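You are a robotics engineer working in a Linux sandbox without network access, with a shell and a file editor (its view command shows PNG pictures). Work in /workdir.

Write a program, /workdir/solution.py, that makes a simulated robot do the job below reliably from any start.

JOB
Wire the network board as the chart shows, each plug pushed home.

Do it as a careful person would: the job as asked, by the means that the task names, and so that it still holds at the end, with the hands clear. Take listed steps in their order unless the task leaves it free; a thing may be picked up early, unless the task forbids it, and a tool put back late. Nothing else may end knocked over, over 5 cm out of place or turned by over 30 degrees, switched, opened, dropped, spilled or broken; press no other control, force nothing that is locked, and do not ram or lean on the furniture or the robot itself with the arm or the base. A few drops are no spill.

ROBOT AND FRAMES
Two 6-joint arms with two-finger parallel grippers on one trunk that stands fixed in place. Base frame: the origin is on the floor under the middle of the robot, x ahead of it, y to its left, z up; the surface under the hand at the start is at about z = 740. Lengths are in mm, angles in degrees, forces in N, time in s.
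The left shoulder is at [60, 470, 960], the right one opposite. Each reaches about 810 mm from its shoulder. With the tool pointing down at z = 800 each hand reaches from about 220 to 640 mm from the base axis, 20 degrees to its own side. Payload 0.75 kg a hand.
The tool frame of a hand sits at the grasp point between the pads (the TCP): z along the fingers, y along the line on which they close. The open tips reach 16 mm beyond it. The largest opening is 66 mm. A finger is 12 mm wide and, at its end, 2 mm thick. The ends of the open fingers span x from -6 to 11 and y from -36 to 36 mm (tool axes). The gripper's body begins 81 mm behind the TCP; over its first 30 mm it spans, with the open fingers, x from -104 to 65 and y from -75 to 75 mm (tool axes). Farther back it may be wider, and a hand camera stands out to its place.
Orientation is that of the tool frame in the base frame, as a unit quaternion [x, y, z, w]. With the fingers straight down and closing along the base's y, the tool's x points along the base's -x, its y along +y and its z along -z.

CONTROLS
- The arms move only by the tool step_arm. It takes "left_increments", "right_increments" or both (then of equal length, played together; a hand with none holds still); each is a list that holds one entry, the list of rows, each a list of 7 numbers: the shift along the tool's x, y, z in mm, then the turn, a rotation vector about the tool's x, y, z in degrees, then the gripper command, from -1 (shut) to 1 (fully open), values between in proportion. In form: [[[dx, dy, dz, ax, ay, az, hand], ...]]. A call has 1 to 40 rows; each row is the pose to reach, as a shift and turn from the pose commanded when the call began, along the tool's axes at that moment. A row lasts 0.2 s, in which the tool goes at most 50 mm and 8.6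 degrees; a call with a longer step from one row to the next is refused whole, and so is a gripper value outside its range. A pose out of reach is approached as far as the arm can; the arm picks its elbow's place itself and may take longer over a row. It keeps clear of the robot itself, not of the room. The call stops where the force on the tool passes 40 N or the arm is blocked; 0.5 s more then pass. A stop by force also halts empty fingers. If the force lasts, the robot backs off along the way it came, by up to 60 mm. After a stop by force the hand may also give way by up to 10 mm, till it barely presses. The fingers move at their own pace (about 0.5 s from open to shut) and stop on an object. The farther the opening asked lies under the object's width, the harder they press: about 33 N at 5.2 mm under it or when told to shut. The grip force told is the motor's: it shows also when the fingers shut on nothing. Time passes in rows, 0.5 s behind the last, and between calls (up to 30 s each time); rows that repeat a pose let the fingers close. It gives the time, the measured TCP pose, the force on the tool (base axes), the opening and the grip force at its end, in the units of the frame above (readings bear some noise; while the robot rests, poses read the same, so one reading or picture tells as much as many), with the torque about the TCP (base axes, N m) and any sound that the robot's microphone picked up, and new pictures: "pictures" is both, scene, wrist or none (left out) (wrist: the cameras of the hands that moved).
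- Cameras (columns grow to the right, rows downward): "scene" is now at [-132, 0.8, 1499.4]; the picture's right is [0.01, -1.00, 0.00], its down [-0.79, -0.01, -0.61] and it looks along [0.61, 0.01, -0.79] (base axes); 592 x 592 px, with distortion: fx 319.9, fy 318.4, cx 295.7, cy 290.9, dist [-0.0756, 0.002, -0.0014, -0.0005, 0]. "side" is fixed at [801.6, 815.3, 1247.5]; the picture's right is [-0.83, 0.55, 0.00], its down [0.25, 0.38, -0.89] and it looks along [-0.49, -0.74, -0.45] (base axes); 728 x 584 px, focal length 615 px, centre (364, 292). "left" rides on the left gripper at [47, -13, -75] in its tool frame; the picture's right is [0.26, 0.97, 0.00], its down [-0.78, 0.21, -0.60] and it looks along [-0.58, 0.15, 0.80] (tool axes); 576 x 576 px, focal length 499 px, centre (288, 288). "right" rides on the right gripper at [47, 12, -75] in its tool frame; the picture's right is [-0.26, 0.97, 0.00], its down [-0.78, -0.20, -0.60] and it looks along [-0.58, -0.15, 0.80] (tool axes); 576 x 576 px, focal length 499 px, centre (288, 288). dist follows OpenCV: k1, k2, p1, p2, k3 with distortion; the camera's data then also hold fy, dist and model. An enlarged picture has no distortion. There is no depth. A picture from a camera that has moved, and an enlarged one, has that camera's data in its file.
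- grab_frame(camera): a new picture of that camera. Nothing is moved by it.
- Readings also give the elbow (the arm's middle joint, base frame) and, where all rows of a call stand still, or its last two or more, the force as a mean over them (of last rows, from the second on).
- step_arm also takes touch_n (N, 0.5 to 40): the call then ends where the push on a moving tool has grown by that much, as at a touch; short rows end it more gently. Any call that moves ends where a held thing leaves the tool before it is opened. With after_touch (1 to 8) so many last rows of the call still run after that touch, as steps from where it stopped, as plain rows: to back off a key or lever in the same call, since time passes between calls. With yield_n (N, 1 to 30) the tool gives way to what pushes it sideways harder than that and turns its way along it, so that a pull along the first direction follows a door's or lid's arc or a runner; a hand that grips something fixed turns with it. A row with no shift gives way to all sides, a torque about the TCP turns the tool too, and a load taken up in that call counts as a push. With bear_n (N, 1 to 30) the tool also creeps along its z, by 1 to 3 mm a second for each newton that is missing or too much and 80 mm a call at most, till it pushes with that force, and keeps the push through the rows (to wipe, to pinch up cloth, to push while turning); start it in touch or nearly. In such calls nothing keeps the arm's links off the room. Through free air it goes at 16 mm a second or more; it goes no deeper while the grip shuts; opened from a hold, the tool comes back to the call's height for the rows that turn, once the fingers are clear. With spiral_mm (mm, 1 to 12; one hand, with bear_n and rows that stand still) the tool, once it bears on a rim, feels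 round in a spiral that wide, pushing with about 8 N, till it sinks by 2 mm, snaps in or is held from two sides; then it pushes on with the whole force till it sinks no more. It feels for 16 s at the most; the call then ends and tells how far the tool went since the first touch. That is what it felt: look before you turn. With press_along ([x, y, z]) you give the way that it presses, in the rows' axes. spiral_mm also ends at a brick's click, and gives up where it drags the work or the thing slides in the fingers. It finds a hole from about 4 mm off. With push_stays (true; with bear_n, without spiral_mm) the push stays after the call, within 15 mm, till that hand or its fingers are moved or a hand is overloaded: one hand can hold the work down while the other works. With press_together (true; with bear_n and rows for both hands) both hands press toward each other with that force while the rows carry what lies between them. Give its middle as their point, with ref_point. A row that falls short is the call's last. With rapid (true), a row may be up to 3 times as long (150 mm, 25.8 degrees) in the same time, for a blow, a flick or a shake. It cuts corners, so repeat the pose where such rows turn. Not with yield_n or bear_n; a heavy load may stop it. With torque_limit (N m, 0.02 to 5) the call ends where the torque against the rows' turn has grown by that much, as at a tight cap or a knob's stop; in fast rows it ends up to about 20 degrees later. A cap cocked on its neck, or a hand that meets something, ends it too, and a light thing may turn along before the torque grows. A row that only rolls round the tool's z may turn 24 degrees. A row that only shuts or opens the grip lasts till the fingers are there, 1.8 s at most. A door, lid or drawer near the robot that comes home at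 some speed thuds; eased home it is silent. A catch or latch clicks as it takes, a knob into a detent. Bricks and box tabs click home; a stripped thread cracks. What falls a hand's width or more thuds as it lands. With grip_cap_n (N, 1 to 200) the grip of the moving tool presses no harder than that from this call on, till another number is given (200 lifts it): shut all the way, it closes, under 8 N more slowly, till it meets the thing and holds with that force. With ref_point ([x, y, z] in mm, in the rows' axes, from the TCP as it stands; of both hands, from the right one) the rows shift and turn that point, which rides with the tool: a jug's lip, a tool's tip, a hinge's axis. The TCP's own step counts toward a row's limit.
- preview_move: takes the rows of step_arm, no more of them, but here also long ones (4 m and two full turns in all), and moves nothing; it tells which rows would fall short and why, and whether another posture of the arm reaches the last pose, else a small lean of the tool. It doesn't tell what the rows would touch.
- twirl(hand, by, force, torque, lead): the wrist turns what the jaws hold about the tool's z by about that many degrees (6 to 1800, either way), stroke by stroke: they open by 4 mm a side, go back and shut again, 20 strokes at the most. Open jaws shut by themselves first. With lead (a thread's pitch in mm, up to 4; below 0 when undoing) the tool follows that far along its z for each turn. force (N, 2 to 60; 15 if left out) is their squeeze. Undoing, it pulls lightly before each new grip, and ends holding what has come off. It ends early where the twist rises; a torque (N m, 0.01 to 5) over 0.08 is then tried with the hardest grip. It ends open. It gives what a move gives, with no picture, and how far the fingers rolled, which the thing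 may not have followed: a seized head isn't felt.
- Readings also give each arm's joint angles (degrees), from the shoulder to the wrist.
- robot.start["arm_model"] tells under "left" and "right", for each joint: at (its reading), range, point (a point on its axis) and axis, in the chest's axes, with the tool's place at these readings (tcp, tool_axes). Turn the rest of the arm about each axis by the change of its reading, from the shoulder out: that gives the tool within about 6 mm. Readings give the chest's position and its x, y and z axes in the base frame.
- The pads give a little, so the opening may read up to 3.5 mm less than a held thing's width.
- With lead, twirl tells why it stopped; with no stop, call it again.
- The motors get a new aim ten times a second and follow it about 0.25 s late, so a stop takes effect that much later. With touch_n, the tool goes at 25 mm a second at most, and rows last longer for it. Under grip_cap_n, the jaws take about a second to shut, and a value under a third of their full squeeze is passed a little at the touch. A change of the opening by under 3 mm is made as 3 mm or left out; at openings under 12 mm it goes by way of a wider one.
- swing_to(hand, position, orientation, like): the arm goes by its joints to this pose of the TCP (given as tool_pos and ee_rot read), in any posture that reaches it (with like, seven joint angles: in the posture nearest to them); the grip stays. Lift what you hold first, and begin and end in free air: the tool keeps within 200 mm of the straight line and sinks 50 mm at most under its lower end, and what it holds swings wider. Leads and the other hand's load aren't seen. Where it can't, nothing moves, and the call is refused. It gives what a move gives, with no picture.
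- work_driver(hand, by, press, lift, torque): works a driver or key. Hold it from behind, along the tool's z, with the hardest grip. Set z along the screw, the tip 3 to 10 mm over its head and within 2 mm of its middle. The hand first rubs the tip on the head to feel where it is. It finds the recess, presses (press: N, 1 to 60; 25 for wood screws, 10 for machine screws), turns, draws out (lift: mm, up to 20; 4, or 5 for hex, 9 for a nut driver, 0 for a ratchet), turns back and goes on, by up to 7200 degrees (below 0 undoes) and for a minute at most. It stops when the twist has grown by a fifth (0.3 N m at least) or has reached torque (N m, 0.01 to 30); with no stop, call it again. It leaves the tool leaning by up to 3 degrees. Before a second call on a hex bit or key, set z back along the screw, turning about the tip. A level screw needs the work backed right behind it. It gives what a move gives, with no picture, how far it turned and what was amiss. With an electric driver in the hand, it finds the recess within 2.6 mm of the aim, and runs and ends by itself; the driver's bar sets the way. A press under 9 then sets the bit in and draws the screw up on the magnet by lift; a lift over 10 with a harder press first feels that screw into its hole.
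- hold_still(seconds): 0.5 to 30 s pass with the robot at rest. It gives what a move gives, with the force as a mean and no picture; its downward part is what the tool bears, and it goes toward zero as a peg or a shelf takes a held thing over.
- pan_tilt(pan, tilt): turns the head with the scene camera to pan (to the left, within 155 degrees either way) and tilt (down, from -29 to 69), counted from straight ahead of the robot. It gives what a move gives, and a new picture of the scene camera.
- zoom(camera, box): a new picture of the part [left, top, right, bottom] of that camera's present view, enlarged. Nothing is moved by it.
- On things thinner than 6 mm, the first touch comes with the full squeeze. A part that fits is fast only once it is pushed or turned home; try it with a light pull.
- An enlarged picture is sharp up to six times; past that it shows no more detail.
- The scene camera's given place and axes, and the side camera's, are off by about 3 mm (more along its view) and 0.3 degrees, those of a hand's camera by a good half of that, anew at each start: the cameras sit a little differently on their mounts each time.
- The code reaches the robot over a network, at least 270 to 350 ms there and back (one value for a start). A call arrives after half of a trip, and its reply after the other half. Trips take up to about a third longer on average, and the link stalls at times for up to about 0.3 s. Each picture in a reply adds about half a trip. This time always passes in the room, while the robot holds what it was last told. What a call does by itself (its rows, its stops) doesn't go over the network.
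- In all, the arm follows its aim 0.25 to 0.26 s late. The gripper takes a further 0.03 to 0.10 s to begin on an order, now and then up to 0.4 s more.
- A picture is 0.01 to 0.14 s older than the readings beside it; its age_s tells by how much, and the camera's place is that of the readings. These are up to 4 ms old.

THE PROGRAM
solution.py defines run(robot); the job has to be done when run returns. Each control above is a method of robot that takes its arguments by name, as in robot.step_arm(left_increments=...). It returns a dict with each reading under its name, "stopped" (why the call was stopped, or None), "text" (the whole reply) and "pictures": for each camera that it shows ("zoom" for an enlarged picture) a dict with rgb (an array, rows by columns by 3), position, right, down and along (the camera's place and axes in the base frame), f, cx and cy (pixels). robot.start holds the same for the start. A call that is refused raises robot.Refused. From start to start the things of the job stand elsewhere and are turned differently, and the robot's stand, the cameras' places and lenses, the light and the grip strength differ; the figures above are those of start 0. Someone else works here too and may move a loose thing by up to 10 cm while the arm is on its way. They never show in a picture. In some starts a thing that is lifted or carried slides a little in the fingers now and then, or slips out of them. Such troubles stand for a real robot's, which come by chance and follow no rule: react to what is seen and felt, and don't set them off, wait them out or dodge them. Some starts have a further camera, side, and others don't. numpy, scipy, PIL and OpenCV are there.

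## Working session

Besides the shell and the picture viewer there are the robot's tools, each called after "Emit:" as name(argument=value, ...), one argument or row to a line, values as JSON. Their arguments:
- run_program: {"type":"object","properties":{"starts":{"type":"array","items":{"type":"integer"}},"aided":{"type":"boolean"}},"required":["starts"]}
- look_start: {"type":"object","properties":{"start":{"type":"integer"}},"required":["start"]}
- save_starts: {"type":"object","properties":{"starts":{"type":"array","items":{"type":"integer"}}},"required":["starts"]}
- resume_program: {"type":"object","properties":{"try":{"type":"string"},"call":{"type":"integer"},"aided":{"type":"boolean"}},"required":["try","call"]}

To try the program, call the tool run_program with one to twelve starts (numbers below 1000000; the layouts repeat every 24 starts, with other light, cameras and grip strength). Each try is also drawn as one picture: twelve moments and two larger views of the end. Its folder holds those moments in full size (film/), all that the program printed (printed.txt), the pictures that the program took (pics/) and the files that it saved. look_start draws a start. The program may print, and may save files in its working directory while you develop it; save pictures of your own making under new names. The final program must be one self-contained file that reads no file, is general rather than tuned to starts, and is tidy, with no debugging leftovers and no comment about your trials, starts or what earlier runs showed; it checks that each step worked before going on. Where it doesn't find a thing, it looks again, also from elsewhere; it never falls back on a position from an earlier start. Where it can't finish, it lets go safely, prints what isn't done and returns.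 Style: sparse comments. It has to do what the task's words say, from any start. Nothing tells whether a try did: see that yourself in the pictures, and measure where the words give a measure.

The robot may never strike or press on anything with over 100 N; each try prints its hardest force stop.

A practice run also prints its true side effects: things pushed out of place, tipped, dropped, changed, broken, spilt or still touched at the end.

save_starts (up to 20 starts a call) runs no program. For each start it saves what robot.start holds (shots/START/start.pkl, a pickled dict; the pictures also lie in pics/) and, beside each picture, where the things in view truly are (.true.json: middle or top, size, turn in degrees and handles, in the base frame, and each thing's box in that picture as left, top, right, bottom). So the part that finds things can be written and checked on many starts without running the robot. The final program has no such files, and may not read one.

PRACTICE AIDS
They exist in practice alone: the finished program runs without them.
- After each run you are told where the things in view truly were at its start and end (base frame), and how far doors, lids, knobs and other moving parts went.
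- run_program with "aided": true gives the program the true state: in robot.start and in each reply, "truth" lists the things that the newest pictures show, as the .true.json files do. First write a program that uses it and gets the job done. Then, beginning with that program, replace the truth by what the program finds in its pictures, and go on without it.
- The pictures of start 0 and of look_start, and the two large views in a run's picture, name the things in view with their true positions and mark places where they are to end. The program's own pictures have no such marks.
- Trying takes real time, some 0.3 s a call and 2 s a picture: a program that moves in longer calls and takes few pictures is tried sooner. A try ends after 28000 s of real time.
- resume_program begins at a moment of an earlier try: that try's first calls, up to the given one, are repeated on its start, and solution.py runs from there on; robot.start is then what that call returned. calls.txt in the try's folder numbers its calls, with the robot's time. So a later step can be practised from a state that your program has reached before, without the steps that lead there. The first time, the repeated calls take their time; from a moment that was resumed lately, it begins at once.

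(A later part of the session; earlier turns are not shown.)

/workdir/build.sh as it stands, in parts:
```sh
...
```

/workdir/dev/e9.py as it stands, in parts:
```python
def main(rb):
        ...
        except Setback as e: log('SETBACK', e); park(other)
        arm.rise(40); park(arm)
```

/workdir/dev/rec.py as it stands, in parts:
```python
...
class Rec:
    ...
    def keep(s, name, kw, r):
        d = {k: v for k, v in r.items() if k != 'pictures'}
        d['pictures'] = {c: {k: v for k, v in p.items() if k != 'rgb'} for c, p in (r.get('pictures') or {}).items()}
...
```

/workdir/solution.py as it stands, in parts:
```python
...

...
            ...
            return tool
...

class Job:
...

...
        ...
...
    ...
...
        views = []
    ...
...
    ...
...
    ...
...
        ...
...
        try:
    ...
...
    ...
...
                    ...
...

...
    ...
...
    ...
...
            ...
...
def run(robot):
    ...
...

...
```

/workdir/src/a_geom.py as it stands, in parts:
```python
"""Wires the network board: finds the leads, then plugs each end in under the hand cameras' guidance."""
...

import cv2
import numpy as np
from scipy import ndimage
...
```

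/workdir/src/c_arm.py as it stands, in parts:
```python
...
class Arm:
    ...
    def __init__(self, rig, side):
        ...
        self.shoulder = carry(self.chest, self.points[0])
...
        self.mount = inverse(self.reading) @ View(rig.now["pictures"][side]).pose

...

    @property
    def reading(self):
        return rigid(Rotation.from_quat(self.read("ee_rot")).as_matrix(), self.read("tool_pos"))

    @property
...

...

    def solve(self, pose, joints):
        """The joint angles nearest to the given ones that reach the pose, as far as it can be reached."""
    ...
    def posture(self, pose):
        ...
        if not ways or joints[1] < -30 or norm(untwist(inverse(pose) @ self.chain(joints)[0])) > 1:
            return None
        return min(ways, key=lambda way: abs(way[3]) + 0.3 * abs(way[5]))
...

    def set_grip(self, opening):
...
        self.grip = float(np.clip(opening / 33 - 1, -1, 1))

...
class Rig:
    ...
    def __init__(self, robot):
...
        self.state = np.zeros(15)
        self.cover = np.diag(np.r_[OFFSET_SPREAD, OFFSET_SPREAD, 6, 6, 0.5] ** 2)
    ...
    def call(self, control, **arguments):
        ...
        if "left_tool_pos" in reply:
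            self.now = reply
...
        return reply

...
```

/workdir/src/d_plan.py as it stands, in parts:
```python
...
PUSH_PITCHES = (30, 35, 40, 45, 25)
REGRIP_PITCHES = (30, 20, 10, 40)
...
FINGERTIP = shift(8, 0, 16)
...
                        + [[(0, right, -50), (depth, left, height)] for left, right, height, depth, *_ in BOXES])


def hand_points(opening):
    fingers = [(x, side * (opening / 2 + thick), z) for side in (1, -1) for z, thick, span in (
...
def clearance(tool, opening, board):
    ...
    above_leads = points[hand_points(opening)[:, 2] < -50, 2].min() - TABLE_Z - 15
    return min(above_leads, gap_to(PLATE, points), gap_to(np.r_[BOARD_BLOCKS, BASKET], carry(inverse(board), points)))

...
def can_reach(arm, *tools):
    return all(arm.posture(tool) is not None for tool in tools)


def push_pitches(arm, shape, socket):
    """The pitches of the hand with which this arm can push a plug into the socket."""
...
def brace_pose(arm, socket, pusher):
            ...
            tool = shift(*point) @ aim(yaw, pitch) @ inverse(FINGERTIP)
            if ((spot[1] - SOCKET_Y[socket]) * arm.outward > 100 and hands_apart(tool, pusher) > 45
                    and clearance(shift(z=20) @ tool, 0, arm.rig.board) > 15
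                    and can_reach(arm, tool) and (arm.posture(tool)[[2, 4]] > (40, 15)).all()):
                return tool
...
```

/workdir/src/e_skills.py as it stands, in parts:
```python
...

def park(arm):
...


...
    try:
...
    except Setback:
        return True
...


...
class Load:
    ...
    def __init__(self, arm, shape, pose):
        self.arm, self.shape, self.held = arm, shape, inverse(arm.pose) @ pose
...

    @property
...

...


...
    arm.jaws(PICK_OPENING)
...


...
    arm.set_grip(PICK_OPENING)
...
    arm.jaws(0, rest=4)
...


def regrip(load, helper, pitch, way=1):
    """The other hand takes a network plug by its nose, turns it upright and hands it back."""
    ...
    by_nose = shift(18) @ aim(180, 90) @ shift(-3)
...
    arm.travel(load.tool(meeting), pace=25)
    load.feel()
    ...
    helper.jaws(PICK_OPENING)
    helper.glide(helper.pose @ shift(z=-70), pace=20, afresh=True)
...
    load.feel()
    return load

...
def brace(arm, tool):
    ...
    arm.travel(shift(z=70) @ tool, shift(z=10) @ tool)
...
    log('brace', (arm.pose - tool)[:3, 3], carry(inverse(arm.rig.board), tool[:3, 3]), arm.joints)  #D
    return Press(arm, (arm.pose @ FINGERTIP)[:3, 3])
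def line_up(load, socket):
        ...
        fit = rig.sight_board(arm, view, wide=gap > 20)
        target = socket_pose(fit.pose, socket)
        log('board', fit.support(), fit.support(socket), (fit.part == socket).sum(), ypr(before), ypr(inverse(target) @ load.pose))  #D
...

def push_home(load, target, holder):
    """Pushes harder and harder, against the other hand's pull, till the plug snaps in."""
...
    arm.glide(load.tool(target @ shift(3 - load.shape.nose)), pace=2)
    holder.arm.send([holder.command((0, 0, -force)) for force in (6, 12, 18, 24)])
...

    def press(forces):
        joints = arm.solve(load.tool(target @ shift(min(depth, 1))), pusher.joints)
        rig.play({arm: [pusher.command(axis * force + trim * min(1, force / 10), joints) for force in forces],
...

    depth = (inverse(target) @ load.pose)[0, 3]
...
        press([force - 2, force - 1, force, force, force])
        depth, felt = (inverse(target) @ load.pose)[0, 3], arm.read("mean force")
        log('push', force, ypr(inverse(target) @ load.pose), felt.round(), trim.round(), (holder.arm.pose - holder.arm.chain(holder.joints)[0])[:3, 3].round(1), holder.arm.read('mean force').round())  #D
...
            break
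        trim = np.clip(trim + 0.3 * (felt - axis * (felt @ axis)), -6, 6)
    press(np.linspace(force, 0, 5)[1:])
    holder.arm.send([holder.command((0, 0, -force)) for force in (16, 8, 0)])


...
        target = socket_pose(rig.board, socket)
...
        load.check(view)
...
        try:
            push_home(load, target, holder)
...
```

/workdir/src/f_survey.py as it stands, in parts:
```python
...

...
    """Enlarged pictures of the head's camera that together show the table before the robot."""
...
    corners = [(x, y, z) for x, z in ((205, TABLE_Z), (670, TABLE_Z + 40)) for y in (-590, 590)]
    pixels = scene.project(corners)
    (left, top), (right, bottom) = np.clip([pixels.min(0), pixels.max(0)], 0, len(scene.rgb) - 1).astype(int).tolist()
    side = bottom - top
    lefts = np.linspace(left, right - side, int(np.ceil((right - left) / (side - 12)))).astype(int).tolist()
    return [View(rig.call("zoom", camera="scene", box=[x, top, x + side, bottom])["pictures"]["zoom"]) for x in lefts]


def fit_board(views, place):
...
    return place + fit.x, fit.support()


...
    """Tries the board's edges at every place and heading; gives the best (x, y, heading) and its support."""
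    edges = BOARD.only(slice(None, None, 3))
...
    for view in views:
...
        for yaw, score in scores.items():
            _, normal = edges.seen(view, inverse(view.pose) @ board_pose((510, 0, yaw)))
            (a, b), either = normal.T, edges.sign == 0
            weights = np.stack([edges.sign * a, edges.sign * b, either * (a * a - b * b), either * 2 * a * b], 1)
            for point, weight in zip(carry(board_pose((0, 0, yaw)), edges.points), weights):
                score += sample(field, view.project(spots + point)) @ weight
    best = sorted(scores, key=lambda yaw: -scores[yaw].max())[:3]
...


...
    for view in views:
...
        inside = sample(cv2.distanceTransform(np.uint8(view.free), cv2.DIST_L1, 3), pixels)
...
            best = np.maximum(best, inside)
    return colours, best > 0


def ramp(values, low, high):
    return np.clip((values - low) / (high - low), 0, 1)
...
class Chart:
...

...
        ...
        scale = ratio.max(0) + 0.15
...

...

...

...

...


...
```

```bash
cd /workdir && cat > tmp/e.py <<'E'
from ed import *
# ---- rig
rep('''self.command, self.lead, self.grip = self.reading, np.zeros(6), 1.0
''','''self.command, self.lead, self.grip, self.load = self.reading, np.zeros(6), 1.0, None
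''')
rep('''        self.robot, self.now = robot, robot.start
''','''        self.robot, self.now, self.snaps = robot, robot.start, 0
''')
rep('''            self.now = reply
        return reply''','''            self.now = reply
        self.snaps += sum(line.startswith("heard") and "snap" in line for line in reply["text"].splitlines())
        return reply''')
rep('''    def set_grip(self, opening):
''','''    def set_grip(self, opening):
        self.load = None
''')
rep('''    @property
    def offsets(self):''','''    @property
    def other(self):
        return self.rig.right if self.side == "left" else self.rig.left

    @property
    def offsets(self):''')
rep('''    def solve(self, pose, joints):''','''    def spare(self, pose):
        """About how much farther the arm could reach."""
        return 590 - norm((pose @ WRIST)[..., :3, 3] - self.shoulder)

    def solve(self, pose, joints):''')
# ---- plan
between('PLATE = ','def hand_points','''PLATE = np.array([[(-500, -900, 790), (180, 900, 829)]])
BASKET = np.array([[(5, 350, -50), (300, 700, 80)]])
BOARD_BLOCKS = np.array([[(-1, -335, -50), (139, 335, 14)], [(105, 24, -50), (139, 204, 150)]]
                        + [[(0, right, -50), (depth, left, height)] for left, right, height, depth, *_ in BOXES])


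''')
rep('gap_to(BOARD_BLOCKS, carry','gap_to(np.r_[BOARD_BLOCKS, BASKET], carry')
rep('REGRIP_PITCHES = (30, 20, 10, 40)\n','REGRIP_PITCHES = (30, 20, 10, 40)\nTOW_PITCHES = (30, 40, 20, 10, 0, -15, -30)\n')
rep('''    raise Setback(f"the {arm.side} hand finds no place to hold the board")''','''    return None''')
# ---- survey
between('def scene_views(','def colours_at','''def scene_views(rig, pan, tilt):
    """Enlarged pictures of the head's camera that together show the table before the robot."""
    scene = View(rig.call("pan_tilt", pan=pan, tilt=tilt)["pictures"]["scene"])
    corners = [(x, y, z) for x, z in ((205, TABLE_Z), (670, TABLE_Z + 40)) for y in (-590, 590)]
    pixels = scene.project(corners)
    (left, top), (right, bottom) = np.clip([pixels.min(0), pixels.max(0)], 0, len(scene.rgb) - 1).astype(int).tolist()
    side = bottom - top
    lefts = np.linspace(left, right - side, int(np.ceil((right - left) / (side - 12)))).astype(int).tolist()
    return [View(rig.call("zoom", camera="scene", box=[x, top, x + side, bottom])["pictures"]["zoom"]) for x in lefts]


def fit_board(views, place):
    fit = Fit(views, lambda *_: BOARD, lambda x: board_pose(place + x), [30, 30, 10], None, (12, 8, 6, 4, 3, 3))
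    return place + fit.x, fit.support()


def find_board(views, *guesses):
    """Tries the board's edges at every place and heading; gives the best (x, y, heading) and its support."""
    edges = BOARD.only(slice(None, None, 3))
    spots = np.array([(x, y, 0) for x in range(360, 680, 7) for y in range(-200, 201, 7)])
    scores = {yaw: np.zeros(len(spots)) for yaw in range(-18, 19, 2)}
    for view in views:
        field = np.ascontiguousarray(gradients(view, 4).transpose(1, 2, 0))
        for yaw, score in scores.items():
            _, normal = edges.seen(view, inverse(view.pose) @ board_pose((510, 0, yaw)))
            (a, b), either = normal.T, edges.sign == 0
            weights = np.stack([edges.sign * a, edges.sign * b, either * (a * a - b * b), either * 2 * a * b], 1)
            for point, weight in zip(carry(board_pose((0, 0, yaw)), edges.points), weights):
                score += sample(field, view.project(spots + point)) @ weight
    best = sorted(scores, key=lambda yaw: -scores[yaw].max())[:3]
    places = [*guesses, *(np.r_[spots[scores[yaw].argmax(), :2], yaw] for yaw in best)]
    return max((fit_board(views, place) for place in places), key=lambda fit: fit[1])


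''')
between('def colours_at','def ramp','''def top_view(views):
    """The table's colours, each from the view that has the spot nearest its middle, and whether any view shows it."""
    colours, best = np.ones(MAP_POINTS.shape, np.float32), np.zeros(MAP_SIZE, np.float32)
    for view in views:
        pixels = view.project(MAP_POINTS)
        inside = sample(cv2.distanceTransform(np.uint8(view.free), cv2.DIST_L1, 3), pixels)
        if inside.any():
            rgb = sample(view.rgb, pixels)
            colours[inside > best] = rgb[inside > best] / np.percentile(rgb[inside > 0], 65, axis=0)
            best = np.maximum(best, inside)
    return colours, best > 0


''')
between('''    def __init__(self, views):
        self.views''','''        scale = ratio''','''    def __init__(self, head_views, hand_views=()):
        self.eye = head_views[0].pose[:3, 3]
        (colours, shown), (close, shown_close) = top_view(head_views), top_view(hand_views)
        taken = shown_close & (cv2.erode(np.uint8(shown), np.ones((81, 1))) == 0) & (MAP_POINTS[..., 0] < 300)
        colours[taken], shown = close[taken], shown | taken
        self.colours = colours  #D
        table = cv2.resize(cv2.medianBlur(np.uint8(np.minimum(160 * colours[::4, ::4], 255)), 25), MAP_SIZE[::-1])
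        dim = np.uint8(~shown | (colours.max(2) < 0.42))
        self.seen = np.float32(shown & (cv2.dilate(cv2.erode(dim, np.ones((25, 25))), np.ones((29, 29))) == 0))
        red, green, blue = ratio = ((160 * colours + 4) / (np.float32(table) + 4)).transpose(2, 0, 1)
''')
rep('''            layer *= self.seen
''','''            layer *= self.seen
        self.clutter = np.maximum(coloured, self.layers["black"] * (1 - cv2.dilate(coloured, np.ones((15, 15)))))
''')
rep('''        eye = self.views[0].pose[:3, 3]
        return (eye + (point - eye) * (MAP_POINTS[0, 0, 2] - eye[2]) / (point[2] - eye[2]))[:2]
''','''        return (self.eye + (point - self.eye) * (MAP_POINTS[0, 0, 2] - self.eye[2]) / (point[2] - self.eye[2]))[:2]

    def crowding(self, pose, inner):
        """How much lies where fingers would come down, on both sides of a thing that reaches out to inner."""
        sides = np.outer((1, -1), np.arange(inner, inner + 9, 2)).ravel()
        return on_map(self.clutter, carry(pose, patch(range(-9, 10, 3), sides))).mean()
''')
# ---- skills
rep('''        self.arm, self.shape, self.held = arm, shape, inverse(arm.pose) @ pose
''','''        self.arm, self.shape, self.held = arm, shape, inverse(arm.pose) @ pose
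        arm.load = self
''')
rep('''def park(arm):
''','''def park(arm):
    rest = shift(320, 430 * arm.outward, 1000) @ aim(0, 0)
''')
rep('''    arm.travel(shift(320, 430 * arm.outward, 1000) @ aim(0, 0), pace=45)
''','''    if norm(untwist(inverse(rest) @ arm.pose)) > 30:
        arm.travel(rest, pace=45)


def touch_down(arm, tool):
    """Goes down to the pose, or till the hand touches something; tells whether it did."""
    try:
        arm.glide(tool, pace=3, touch_n=5)
    except Setback:
        return True
    return False
''')
rep('''    try:
        arm.glide(shift(z=-20) @ tool, pace=3, touch_n=5)
    except Setback:
        pass
''','''    if not touch_down(arm, shift(z=-25) @ tool):
        raise Setback("the box to lean on is not felt")
''')
between('def lay_down(','def regrip(','''def lift(arm, height):
    if arm.pose[2, 3] < height - 10:
        arm.rise(height - arm.pose[2, 3])


def put_down(arm, tool):
    """Carries what the hand holds to this pose and lets go of it."""
    lift(arm, TABLE_Z + 90)
    arm.travel(shift(z=75) @ tool, shift(z=14) @ tool, pace=25)
    settle(arm, shift(z=2) @ tool, 2.0, 2)
    arm.jaws(PICK_OPENING)
    arm.rise(60)


''')
rep('''    if arm.pose[2, 3] < 850:
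        arm.rise(870 - arm.pose[2, 3])
''','''    lift(arm, TABLE_Z + 125)
''')
rep('''    arm.rise(40)
    arm.travel(load.tool(meeting)''','''    lift(arm, TABLE_Z + 100)
    arm.travel(load.tool(meeting)''')
rep('''    helper.glide(helper.pose @ shift(z=-70), pace=20, afresh=True)
    load.feel()
''','''    helper.glide(helper.pose @ shift(z=-70), pace=20, afresh=True)
    park(helper)
    load.feel()
''')
rep('''def regrip(load''','''def take_cable(arm, tool):
    arm.set_grip(PICK_OPENING)
    arm.travel(shift(z=100) @ tool, shift(z=15) @ tool)
    touch_down(arm, shift(z=-12) @ tool)
    arm.jaws(0, rest=4)
    arm.rise(30)
    log('cable', arm.read('opening'))  #D
    if arm.read("opening") < 1:
        raise Setback("the fingers missed the cable")


def regrip(load''')
between('def push_home(',None,'''def push_home(load, target, holder):
    """Pushes harder and harder, against the other hand's pull, till the plug snaps in."""
    arm, rig, axis, snaps = load.arm, load.arm.rig, target[:3, 0], load.arm.rig.snaps
    arm.glide(load.tool(target @ shift(3 - load.shape.nose)), pace=2)
    holder.arm.send([holder.command((0, 0, -force)) for force in (6, 12, 18, 24)])
    pusher, trim = Press(arm, target[:3, 3]), np.zeros(3)

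    def press(forces):
        joints = arm.solve(load.tool(target @ shift(min(depth, 1))), pusher.joints)
        rig.play({arm: [pusher.command(axis * force + trim * min(1, force / 10), joints) for force in forces],
                  holder.arm: [holder.command((0, 0, -26) - axis * 0.6 * min(force, 34)) for force in forces]})

    depth = (inverse(target) @ load.pose)[0, 3]
    for force in (4, 8, 12, 15, 18, 21, 24, 26, 28, 30, 32, 34, 36, 38, 40):
        press([force - 2, force - 1, force, force, force])
        depth, felt = (inverse(target) @ load.pose)[0, 3], arm.read("mean force")
        log('push', force, ypr(inverse(target) @ load.pose), felt.round(), trim.round(), (holder.arm.pose - holder.arm.chain(holder.joints)[0])[:3, 3].round(1), holder.arm.read('mean force').round())  #D
        if rig.snaps > snaps or depth > 8 or (force >= 18 and depth < 1 - load.shape.nose):
            break
        trim = np.clip(trim + 0.3 * (felt - axis * (felt @ axis)), -6, 6)
    press(np.linspace(force, 0, 5)[1:])
    holder.arm.send([holder.command((0, 0, -force)) for force in (16, 8, 0)])


def insert(load, socket):
    """Puts the held plug into the socket and lets go of it once it has snapped in."""
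    arm, helper, rig, snaps = load.arm, load.arm.other, load.arm.rig, load.arm.rig.snaps
    lift(arm, TABLE_Z + 90)
    for _ in range(2):
        target = socket_pose(rig.board, socket)
        view = arm.travel(load.tool(target @ shift(-70, 0, 45)), pace=25, look=True, rest=1)
        load.check(view)
        support = rig.sight_board(arm, view, wide=True).support()
        log('first sight', support)  #D
        spot = brace_pose(helper, socket, load.tool(target))
        if support < 0.35 or spot is None:
            raise Setback("the board is not where it was seen")
        holder = brace(helper, spot)
        target = line_up(load, socket)
        try:
            push_home(load, target, holder)
        except Setback as stop:
            print(f"the push was cut short: {stop}")
        rig.cover[12:, 12:] += np.diag([9, 9, 0.5])
        if rig.snaps > snaps:
            arm.jaws(PICK_OPENING)
            arm.glide(shift(-15, 0, 40) @ arm.pose, afresh=True)
            helper.rise(30)
            return
        arm.glide(shift(*-35 * target[:3, 0]) @ arm.pose, pace=4, afresh=True)
        helper.rise(30)
    raise Setback("the plug did not snap in")


def let_go(rig):
    """Empties both hands, laying down a plug that is held, and takes them out of the way."""
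    for arm in sorted(rig.arms, key=lambda arm: arm.load is not None):
        load = arm.load
        if load and arm.read("opening") > 2 and arm.pose[2, 3] > TABLE_Z + 30:
            arm.load = None
            spots = [load.tool(shift(x, y * arm.outward, TABLE_Z + 9) @ turn(z=yaw * arm.outward))
                     for x in (310, 280) for y in (60, 120, 180) for yaw in (0, 40, -40)]
            for tool in [tool for tool in spots if can_reach(arm, tool, shift(z=75) @ tool)][:1]:
                put_down(arm, tool)
        if arm.grip == -1:
            arm.jaws(PICK_OPENING + 8)
        if hands_apart(arm.pose, arm.other.pose) < 60:
            arm.glide(arm.pose @ shift(z=-60), pace=15, afresh=True)
        park(arm)
''')
E
PYTHONPATH=tmp python tmp/e.py && cat > src/g_job.py <<'E'


# ---------------------------------------------------------------- the job

SOCKET_NAMES = ("modem 9 V", "modem LAN", "router WAN", "router 12 V", "router LAN 1", "router LAN 2",
                "battery 9 V", "battery 12 V", "battery 5 V", "drive LAN", "drive 5 V", "hub LAN")
# The wiring chart: each lead's colour with its left and right socket, in an order that keeps loose plugs uncovered.
WIRES = (("black", 3, 7), ("black", 0, 6), ("black", 8, 10), ("green", 5, 11), ("yellow", 4, 9), ("blue", 1, 2))
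HEAD_ANGLES = ((0, 52), (0, 52), (5, 56), (-5, 47))


def share_out(lead, left, right):
    """Which plug goes to which socket, so that the lead does not cross itself."""
    if lead[0].socket is not None:
        return dict(zip((lead[0].socket, left + right - lead[0].socket), lead))
    apart = lead[-1].middle - lead[0].middle
    ahead = lead[0].pose[:3, 0] + lead[-1].pose[:3, 0] if abs(apart[1]) < 150 else (1, 0, 0)
    return dict(zip((left, right) if np.cross(ahead, apart)[2] < 0 else (right, left), lead))


def resting_place(chart, arm, grip, taker, yaw, tether):
    """The tool's pose for laying a plug down clear of the leads, heading about yaw, well within the taker's reach."""
    board = arm.rig.board
    poses = np.array([shift(x, y, TABLE_Z + 7) @ turn(z=yaw + more)
                      for x in range(260, 480, 12) for y in range(-330, 331, 15) for more in (-40, -20, 0, 20, 40)])
    at, ahead = poses[:, :3, 3], poses[:, :3, 0]
    room = ndimage.distance_transform_edt((chart.clutter < 0.5) & (chart.seen > 0.5)).astype(np.float32)
    room = np.min([on_map(room, at - back * ahead) for back in (-5, 12, 30)], 0)
    cost = (6 * ramp(room, 35, 5) + 8 * ramp(taker.spare(poses @ hold(POWER, 30)), 120, -120) + ramp(at[:, 0], 310, 260)
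            + np.abs(wrap(heading(ahead.T) - yaw)) / 30 + 2 * ramp(carry(inverse(board), at)[:, 0], -130, -70))
    if tether is not None:
        cost += 30 * ramp(norm(at - tether.middle), CABLE_LENGTH - 90, CABLE_LENGTH + 60)
    tools = (poses @ grip)[np.argsort(cost)]
    for tool in tools[arm.spare(tools) > 15][:300]:
        if clearance(tool, PICK_OPENING, board) > 8 and can_reach(arm, tool, shift(z=75) @ tool):
            log('rest at', ypr(tool @ inverse(grip)))  #D
            return tool
    raise Setback("there is no place to lay the plug down")


class Job:
    def __init__(self, robot):
        self.rig = Rig(robot)
        self.place, self.chart, self.leads, self.wire = None, None, [], None
        self.snapped, self.seated, self.ready = set(), set(), set()
        self.tries = Counter()

    def calibrate(self, arm):
        """Learns the camera's mount and the joints' offsets from three looks at the board."""
        rig, sound = self.rig, []
        arm.set_grip(66)
        for x, y, z, yaw, pitch in ((-100, 200, 110, 0, 25), (-100, 270, 110, -30, 25), (-70, 130, 80, 5, 35)):
            tool = rig.board @ shift(x, y * arm.outward, z) @ aim(yaw * arm.outward, pitch)
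            if can_reach(arm, tool):
                arm.travel(tool, look=True, rest=1)
                if sound or arm.find_mount():
                    sound.append(rig.sight_board(arm, arm.view(rig.now["pictures"][arm.side]), wide=True).support() > 0.45)
        log('calibrate', arm.side, sound, arm.offsets, rig.state[12:])  #D
        park(arm)
        if sum(sound) < 2:
            raise Setback(f"the {arm.side} hand's camera does not see the board")
        self.ready.add(arm)

    def track_board(self, views):
        place, support = find_board(views, *([] if self.place is None else [self.place]))
        log('board seen', place, support, self.rig.state[12:])  #D
        if support < 0.4:
            raise Setback("the board is not seen")
        if self.place is None:
            self.rig.state[12:] = self.place = place
        elif (np.abs(place - self.place) > (3, 3, 0.5)).any():
            self.rig.state[12:] += place - self.place
            self.rig.cover[12:, 12:] += np.diag([9, 9, 0.3])
            self.place = place

    def hand_views(self):
        """Looks with the hands' cameras at the strip of table that the robot hides from its head."""
        views = []
        for arm in self.rig.arms:
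            arm.set_grip(66)
            for y in (480, 310, 140):
                tool = shift(290, y * arm.outward, 920) @ aim(-105 * arm.outward, -10)
                if can_reach(arm, tool):
                    views.append(arm.travel(tool, look=True, rest=1))
            park(arm)
        return views

    def survey(self, attempt=0):
        """Finds the board, checks the seated plugs and pairs up the loose ones; later attempts look from elsewhere."""
        rig = self.rig
        views = scene_views(rig, *HEAD_ANGLES[attempt % len(HEAD_ANGLES)])
        self.track_board(views)
        for arm in rig.arms:
            if arm not in self.ready:
                self.calibrate(arm)
        for view in views:
            view.pose = shift(*rig.state[12:14] - self.place[:2]) @ view.pose
        close = self.hand_views() if attempt else []
        for view in views + close:
            for pose, blocks in ((shift(5), PLATE), (rig.board, BOARD_BLOCKS), (rig.board @ shift(25), BASKET)):
                hide_blocks(view, pose, blocks)
        self.chart = chart = Chart(views, close)
        ends = {socket: Plug(colour, socket_pose(rig.board, socket), socket=socket)
                for colour, *sockets in WIRES for socket in sockets if socket in self.snapped}
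        self.seated = {socket for socket, plug in ends.items() if chart.shows_cable(plug)}
        leads = []
        for colour in chart.layers:
            wires = [wire[1:] for wire in self.open_wires() if wire[0] == colour]
            begun = [ends[socket] for wire in wires for socket in wire if socket in self.seated]
            leads += find_leads(chart, colour, len(wires), begun, self.leads) if wires else []
        self.leads = leads
        debug_survey(self)  #D

    def open_wires(self):
        return [wire for wire in WIRES if not set(wire[1:]) <= self.seated]

    def pushers(self, shape, socket):
        """The arms that can push a plug into this socket while the other holds the board, with their pitches."""
        target = socket_pose(self.rig.board, socket)
        ways = {arm: push_pitches(arm, shape, target) for arm in sorted(self.rig.arms, key=lambda arm: -arm.spare(target))}
        return {arm: pitches for arm, pitches in ways.items()
                if pitches and brace_pose(arm.other, socket, target @ hold(shape, pitches[0])) is not None}

    def plug_in(self, plug, socket, arm, pitches, pitch, lean, way):
        load, snaps = pick(arm, plug.shape, plug.pose, pitch, lean), self.rig.snaps
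        for _ in range(2):
            if plug.shape is NETWORK and not (load.upright and min(pitches) - 4 < load.pitch < max(pitches) + 4):
                load = regrip(load, arm.other, pitches[0], way)
        if not load.upright:
            raise Setback("the plug could not be turned upright")
        try:
            insert(load, socket)
        finally:
            if self.rig.snaps > snaps:
                self.snapped.add(socket)
                plug.__init__(plug.colour, socket_pose(self.rig.board, socket), socket=socket)

    def tow(self, plug, arm, pitch, lean, taker, tether):
        """Moves a plug to where the arm that is to push it in can take it."""
        yaw = np.clip(plug.yaw, -70, 70) if taker is arm else 75 * taker.outward
        grip = hold(plug.shape, pitch)
        tool = resting_place(self.chart, arm, shift(z=plug.shape.height / 2 - 7) @ grip, taker, yaw, tether)
        pick(arm, plug.shape, plug.pose, pitch, lean)
        put_down(arm, tool)

    def drag(self, course, taker, tether):
        """Draws a plug that cannot be gripped into the open by its cable; the course begins at that plug."""
        for index in range(2, len(course) - 15):
            yaw = heading(course[index - 1] - course[index + 1])
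            pose = shift(*course[index], TABLE_Z + 7) @ turn(z=yaw)
            if on_map(self.chart.clutter * self.chart.seen, course[index]) < 0.5 or self.chart.crowding(pose, 9) > 0.05:
                continue
            for arm, flip, pitch in product((taker, taker.other), (0, 180), (10, 30)):
                grip = aim(flip, pitch) @ inverse(FINGERTIP)
                tool = pose @ shift(z=-7) @ grip
                if clearance(tool, PICK_OPENING, self.rig.board) > 8 and can_reach(arm, tool, shift(z=100) @ tool):
                    ahead = min(25 + index * Trace.STEP, 90)
                    goal = resting_place(self.chart, arm, shift(-ahead, 0, -4) @ grip, taker,
                                         yaw - np.clip(yaw - np.clip(yaw, -70, 70), -90, 90), tether)
                    take_cable(arm, tool)
                    return put_down(arm, goal)
        raise Setback("the cable offers no free place to grip")

    def steps_for(self, plug, socket, mate, tether):
        """The ways (cost, kind, action) to bring this plug nearer to its socket."""
        pushers, steps = self.pushers(plug.shape, socket), []
        if not pushers:
            return []
        taker = next(iter(pushers))
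        crowd = 20 * self.chart.crowding(plug.pose @ shift(-13), plug.shape.height / 2 + 6)
        for arm, pitches in pushers.items():
            for cost, *grip in grips(arm, plug.shape, plug.pose, pitches if plug.shape is POWER else REGRIP_PITCHES)[:1]:
                steps.append((crowd + cost / 4 + (arm is not taker), "plug in",
                              partial(self.plug_in, plug, socket, arm, pitches, *grip, 1 if socket > mate else -1)))
        detour = 6 if steps else 0
        if plug.shape is NETWORK and tether is None and abs(SOCKET_Y[socket]) > abs(SOCKET_Y[mate]) and steps:
            return []  # the inner end goes first, or the cable would not reach to where the hands meet
        for arm in self.rig.arms:
            for cost, *grip in grips(arm, plug.shape, plug.pose, TOW_PITCHES)[:1]:
                steps.append((detour + crowd + cost / 4, "tow", partial(self.tow, plug, arm, *grip, taker, tether)))
        return steps + [(9, "drag", partial(self.drag, plug.cable, taker, tether))]

    def steps(self):
        """All that could be done next, as (cost, wire, socket, kind, action)."""
        for wire in self.open_wires():
            colour, left, right = wire
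            begun = next((socket for socket in (left, right) if socket in self.seated), None)
            order = -4 if begun is not None or wire == self.wire else 1.5 * WIRES.index(wire)
            leads = [lead for lead in self.leads if lead[0].colour == colour and lead[0].socket == begun]
            for lead in leads:
                tether = None if begun is None else lead[0]
                for socket, plug in share_out(lead, left, right).items():
                    if plug is not tether:
                        base = order + 4 * (socket == left and tether is None) + (len(lead) < 2) - plug.middle[0] / 150
                        for cost, kind, action in self.steps_for(plug, socket, left + right - socket, tether):
                            yield base + cost, wire, socket, kind, action
                if tether is not None and len(lead) == 1:
                    socket = left + right - begun
                    for taker in list(self.pushers(tether.shape, socket))[:1]:
                        yield order + 4, wire, socket, "drag", partial(self.drag, tether.cable[::-1], taker, tether)
            missing = not any(plug.socket is None for lead in leads for plug in lead)
            yield order + (1 if missing else 14), wire, left, "look", None

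    def work(self):
        attempt = 0
        for _ in range(70):
            try:
                let_go(self.rig)
                self.survey(attempt)
                if not self.open_wires():
                    return
                cost, self.wire, socket, kind, action = min(self.steps(), key=lambda step: step[0] + 3.5 * self.tries[step[2:4]])
                log('=====', kind, socket, cost, self.tries[socket, kind], action and [getattr(a, 'side', None) or (ypr(a.pose) if isinstance(a, Plug) else a) for a in action.args if not isinstance(a, np.ndarray)])  #D
                self.tries[socket, kind] += 1
                attempt = 0 if action else self.tries[socket, kind]
                if action:
                    action()
            except Setback as setback:
                print(f"trying again: {setback}")
                log('SETBACK', setback)  #D
                self.tries['all'] += 1  #D
                if self.tries['all'] > 8: return  #D


def run(robot):
    job = Job(robot)
    job.work()
    try:
        let_go(job.rig)
    except Setback as setback:
        print(f"the hands could not be cleared: {setback}")
    for colour, left, right in job.open_wires():
        print(f"not done: the {colour} lead from {SOCKET_NAMES[left]} to {SOCKET_NAMES[right]}")
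    print(f"{len(job.seated)} of {len(SOCKET_NAMES)} plugs are home")
E
cat > tmp/e.py <<'E'
from ed import *
rep('import cv2\n','from collections import Counter\nfrom functools import partial\nfrom itertools import product\n\nimport cv2\n')
rep('''    def crowding(self''','''    def shows_cable(self, plug):
        """Whether the cable behind this plug shows, as far as it is not covered."""
        layer = cv2.dilate(np.maximum(self.layers[plug.colour], self.covered(plug.colour)), np.ones((11, 11)))
        return np.mean([on_map(layer, self.apparent(carry(plug.pose, (-back, 0, -2)))) for back in range(32, 52, 3)]) > 0.5

    def crowding(self''')
E
PYTHONPATH=tmp python tmp/e.py; cat >> dev/rec.py <<'E'
def paint(C, leads, k=.6):
    im = np.ascontiguousarray((C.colours[:, :, ::-1] * 190 * (.6 + .4 * C.seen[..., None])).clip(0, 255).astype(np.uint8)); px = lambda p: np.int32(np.rint((np.asarray(p)[..., :2] - MAP_CORNER)[..., ::-1]))
    for l, c in zip(leads[::-1], [(0, 0, 255), (255, 255, 0), (255, 0, 255)] * 2):
        for q in px(l[0].cable)[::2]: cv2.circle(im, q.tolist(), 2, c, -1)
        for p in l: cv2.arrowedLine(im, px(carry(p.pose, (10, 0, 0))).tolist(), px(carry(p.pose, (35, 0, 0))).tolist(), c, 2, tipLength=.4)
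    return cv2.resize(im[50:500, 110:1150][::-1, ::-1], None, fx=k, fy=k, interpolation=cv2.INTER_AREA)
def debug_survey(job):
    cv2.imwrite('sv%04d.jpg' % REC.n, paint(job.chart, job.leads, 1))
    log('survey', sorted(job.seated), sorted(job.snapped - job.seated), ' | '.join('%s c%.0f ' % (l[0].colour[:3], l[0].cost) + ' '.join('%d,%d,%d' % (*p.middle[:2], p.yaw) if p.socket is None else '#%d' % p.socket for p in l) for l in job.leads))
    r = job.rig; note('job', state=r.state.copy(), cover=r.cover.copy(), mounts=[a.mount for a in r.arms], cmd=[a.command for a in r.arms], grip=[a.grip for a in r.arms], snapped=set(job.snapped), place=job.place, wire=job.wire)
E
./build.sh; grep -h "heard" runs/017*/log.txt | head -3; sed -n 1,12p dev/e4.py
```

```text
[38 114s]   >> heard: snap
[95 256s]   >> heard: snap
[38 116s]   >> heard: snap
def resume(rb):
    rb.start['pictures'] = {h: rb.grab_frame(camera=h)['pictures'][h] for h in ('left', 'right')}
    return Rig(rb)
def tr(rb, p): return min(([t['centre'], t['tilt'], t['foot_top_z']] for t in rb.truth if 'plug' in t['name']), key=lambda t: norm(t[0] - p)), [(t['centre'], t['yaw']) for t in rb.truth if 'board' in t['name']]
def main(rb):
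    rig = resume(rb); arm = rig.left; arm.grip = -1; rig.state[:6] = [0.51, 0.02, 0.25, -0.43, -0.34, -1.41]
    T = arm.pose; tip = T[:3, 3] + [27, 0, -12]; T0 = shift(*tip) @ turn(y=-2.7) @ shift(*-tip) @ T; held = inverse(T0) @ shift(*tip)
    for y, z in ((1.3, 0), (2.6, 0), (0, 0), (1.3, 1.5), (1.3, -1.5)):
        settle(arm, shift(-3, y, z) @ T0, .5, 2); settle(arm, shift(1, y, z) @ T0, .5, 4)
        G = shift(3.5, y, z) @ T0; arm.glide(G); c0 = arm.solve(arm.command, arm.joints - arm.offsets)
        T, ax, pt = arm.chain(arm.joints); K = GIVE[:, None] * np.cross(ax, tip - pt) / 1000
        o = []
```

```bash
cd /workdir && cat > tmp/c4.py <<'E'
import sys,time; sys.path.insert(0,'dev')
from sv import *
import lib; lib.log=lambda *a:None
from lag import Fake
for k in range(24):
    t=time.time(); C,b=chart(k); n,d,_=sets()[k]; J=Job(Fake(loadrun(d))); J.rig.state[12:]=b; J.chart=C
    J.leads=[l for c in C.layers for l in find_leads(C,c,3 if c=='black' else 1,[],[])]
    P=' '.join(''.join(a.side[0]+str(p[0]) for a,p in J.pushers(NETWORK if s in NETWORK_SOCKETS else POWER,s).items()) or '--' for s in range(12))
    t=time.time(); S=sorted(J.steps(),key=lambda s:s[0]); best={}
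    for s in S: best.setdefault(s[1],s)
    print(k,b.round(),P,'|',' '.join('%d%s%.0f'%(s[2],s[3][0],s[0]) for s in best.values()),round(time.time()-t,1))
E
python tmp/c4.py
```

```text
0 [505.  45.  -0.] l30 l30 l30 l30 l30 l30 l30 r30 r30 r30 r30 r30 | 7p-3 6t-1 10p0 11t3 9t3 2p6 8.3
1 [524.  59.  -1.] l30 l30 l30 l30 l30 l30 l30 l45 r30 r30 r30 r30 | 7t-2 6t-1 10p1 11t3 9t4 2p12 10.0
2 [509.  62.  -1.] l30 l30 l30 l30 l30 l30 l30 l35r40 r30 r30 r30 r30 | 7p-1 6t-1 10p0 11t3 9t4 2p5 8.9
3 [510.  61.   3.] l30 l30 l30 l30 l30 l30 l30 l45r40 r30 r30 r30 r30 | 7p-2 6t-1 10p0 11t3 9t4 2p6 11.8
4 [512. -19.  -2.] l30 l30 l30 l30 l30 l30 r30 r30 r30 r30 r30 r30 | 7p-3 6p-1 10p0 11t3 9t4 2p5 9.6
5 [534.  53.  -2.] l30 l30 l30 l30 l30 l30 l30 -- r30 r30 r30 r30 | 6t-2 10p0 3t1 11t3 9t3 2p6 9.4
6 [489. -24.   1.] l30 l30 l30 l30 l30 l30 r30 r30 r30 r30 r30 r30 | 7p-2 6p-1 10p1 11t2 2p7 9t8 8.4
7 [515. -78.   1.] l30 l30 l30 l30 l30 r30 r30 r30 r30 r30 r30 r30 | 7p-2 6p-1 10p1 11t3 2p5 9t8 8.9
8 [500.  42.  -4.] l30 l30 l30 l30 l30 l30 l30 r30l40 r30 r30 r30 r30 | 7p-2 6t-1 10p1 11t3 9t4 2p5 9.2
9 [510.  45.   5.] l30 l30 l30 l30 l30 l30 l30 r30 r30 r30 r30 r30 | 7p-2 6t-1 10p1 11t3 9t5 2p5 9.6
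10 [501.  60.  -4.] l30 l30 l30 l30 l30 l30 l30 l30r40 r30 r30 r30 r30 | 7p-1 6t-1 10p1 11t2 9t4 2p5 10.4
11 [505. -59.   1.] l30 l30 l30 l30 l30 r30l40 r30 r30 r30 r30 r30 r30 | 7p-2 6p-1 10p1 11t3 9t4 2d13 9.5
12 [455. -35.  -5.] l30 l30 l30 l30 l30 l30r35 r30 r30 r30 r30 r30 r30 | 7p-2 6p-1 10p1 9t4 11t4 2p5 9.3
13 [497. -44.  -6.] l30 l30 l30 l30 l30 l30 r30 r30 r30 r30 r30 r30 | 7p-2 6p-1 10p1 11t3 9t4 2p5 8.4
14 [529.  25.  -1.] l30 l30 l30 l30 l30 l30 l45 r30 r30 r30 r30 r30 | 7p-3 6t-2 10p-0 11t3 9t4 2p5 10.3
15 [519. -39.  -2.] l30 l30 l30 l30 l30 l35 r30 r30 r30 r30 r30 r30 | 7p-2 6p-1 10p1 11t3 9t4 2p4 8.9
16 [510.  -9.  -5.] l30 l30 l30 l30 l30 l30 r30 r30 r30 r30 r30 r30 | 7p-3 6p-1 10p0 11t3 9t3 2p5 9.7
17 [511.  -3.  -4.] l30 l30 l30 l30 l30 l30 r30 r30 r30 r30 r30 r30 | 7p-2 6p-1 10p1 11t3 9t3 2p5 9.4
18 [520.  24.   0.] l30 l30 l30 l30 l30 l30 l40 r30 r30 r30 r30 r30 | 7p-3 6t-2 10p-0 11t3 9t4 2p5 9.9
19 [502. -18.  -6.] l30 l30 l30 l30 l30 l30 r30 r30 r30 r30 r30 r30 | 7p-2 6p-1 10p1 11t3 9t4 2p5 9.1
20 [507.  40.   3.] l30 l30 l30 l30 l30 l30 l30 r30 r30 r30 r30 r30 | 7p-2 6t-1 10p1 11t3 9t4 2p5 8.7
21 [484. -79.  -1.] l30 l30 l30 l30 l30r40 r30l45 r30 r30 r30 r30 r30 r30 | 7p-2 6p-1 10p1 9t4 11t5 2p6 10.1
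22 [560.  62.  -2.] l30 l30 l30 l30 l30 l30 l35 -- r40 r30 r30 r30 | 6t-1 10p1 3t1 11t3 9t3 2p4 11.4
23 [505. -32.   1.] l30 l30 l30 l30 l30 l30 r30 r30 r30 r30 r30 r30 | 7p-2 6p-1 10p1 11t3 9t3 2p5 10.0
```

```bash
cd /workdir && cat > tmp/e.py <<'E'
from ed import *
rep('''def push_pitches(''','''def push_pose(arm, board, socket):
    """The plug's pose in the socket; a round one goes in rolled toward the shoulder if the arm is short of reach."""
    pose = socket_pose(board, socket)
    short = 25 - arm.spare(pose @ shift(30) @ hold(POWER, 30))
    return pose if socket in NETWORK_SOCKETS else pose @ turn(x=-arm.outward * np.clip(short / 2.2, 0, 26))


def push_pitches(''')
rep('''    target = socket_pose(rig.board, socket)
    for gap''','''    target = push_pose(arm, rig.board, socket)
    for gap''')
rep('target = socket_pose(fit.pose, socket)','target = push_pose(arm, fit.pose, socket)')
rep('''        target = socket_pose(rig.board, socket)
        view''','''        target = push_pose(arm, rig.board, socket)
        view''')
between('    def pushers(','    def plug_in(','')
open('src/d_plan.py','a').write('''

def find_pushers(rig, socket):
    """The arms that can push a plug into this socket while the other holds the board, with their pitches."""
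    shape, pushers = NETWORK if socket in NETWORK_SOCKETS else POWER, {}
    for arm in sorted(rig.arms, key=lambda arm: norm(socket_pose(rig.board, socket)[:3, 3] - arm.shoulder)):
        target = push_pose(arm, rig.board, socket)
        pitches = push_pitches(arm, shape, target)
        if pitches and brace_pose(arm.other, socket, target @ hold(shape, pitches[0])) is not None:
            pushers[arm] = pitches
    return pushers
''')
rep('''    return all(arm.posture(tool) is not None for tool in tools)''','''    return all(arm.spare(tool) > -30 and arm.posture(tool) is not None for tool in tools)''')
rep('pushers, steps = self.pushers(plug.shape, socket), []','pushers, steps = find_pushers(self.rig, socket), []')
rep('list(self.pushers(tether.shape, socket))','list(find_pushers(self.rig, socket))')
rep('''            if ((spot[1] - SOCKET_Y[socket]) * arm.outward > 100 and hands_apart(tool, pusher) > 45
                    and clearance(shift(z=20) @ tool, 0, arm.rig.board) > 15
                    and can_reach(arm, tool) and (arm.posture(tool)[[2, 4]] > (40, 15)).all()):''','''            if ((spot[1] - SOCKET_Y[socket]) * arm.outward > 100 and can_reach(arm, tool)
                    and (arm.posture(tool)[[2, 4]] > (40, 15)).all() and hands_apart(tool, pusher) > 45
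                    and clearance(shift(z=20) @ tool, 0, arm.rig.board) > 15):''')
rep('''                plug.__init__(plug.colour, socket_pose(self.rig.board, socket), socket=socket)
''','''                plug.pose = socket_pose(self.rig.board, socket)
''')
rep('''        self.middle, self.yaw = carry(pose, (-self.shape.body / 2, 0, 0)), heading(pose[:3, 0])
        self.cable = np.zeros((0, 2))
''','''        self.cable = np.zeros((0, 2))

    @property
    def middle(self):
        return carry(self.pose, (-self.shape.body / 2, 0, 0))

    @property
    def yaw(self):
        return heading(self.pose[:3, 0])
''')
E
PYTHONPATH=tmp python tmp/e.py; sed -i 's/J.pushers(NETWORK if s in NETWORK_SOCKETS else POWER,s)/find_pushers(J.rig,s)/; s/range(24)/(0,1,5,7,15,21,22)/' tmp/c4.py; python tmp/c4.py; ./build.sh
```

```text
0 [505.  45.  -0.] l30 l30 l30 l30 l30 l30 l30r30 r30l30 r30l30 r30 r30 r30 | 7p-3 6p-0 10p0 11t3 9t3 2p6 4.4
1 [524.  59.  -1.] l30 l30 l30 l30 l30 l30 l30r30 r30l30 r30l30 r30 r30 r30 | 7p-2 6p0 10p1 11t3 9t4 2p12 4.9
5 [534.  53.  -2.] l30 l30 l30 l30 l30 l30 l30r30 r30l30 r30l35 r30 r30 r30 | 7p-3 6p-0 10p0 11t3 9t3 2p6 3.9
7 [515. -78.   1.] l30 l30 l30 l30r30 l30 r30 r30 r30 r30 r30 r30 r30 | 7p-2 6p-1 10p1 11t3 2p5 9t8 4.2
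15 [519. -39.  -2.] l30 l30 l30 l30 l30 l35 r30l35 r30 r30 r30 r30 r30 | 7p-2 6p-1 10p1 11t3 9t4 2p4 3.6
21 [484. -79.  -1.] l30 l30 l30 l30r30 l30r40 r30l45 r30 r30 r30 r30 r30 r30 | 7p-2 6p-1 10p1 9t4 11t5 2p6 4.1
22 [560.  62.  -2.] l30 l30 l30 l30 l30 l30 l30 l30r30 r30 r30 r30 r30 | 7p-1 6t-1 10p1 11t3 9t3 2p4 3.7
```

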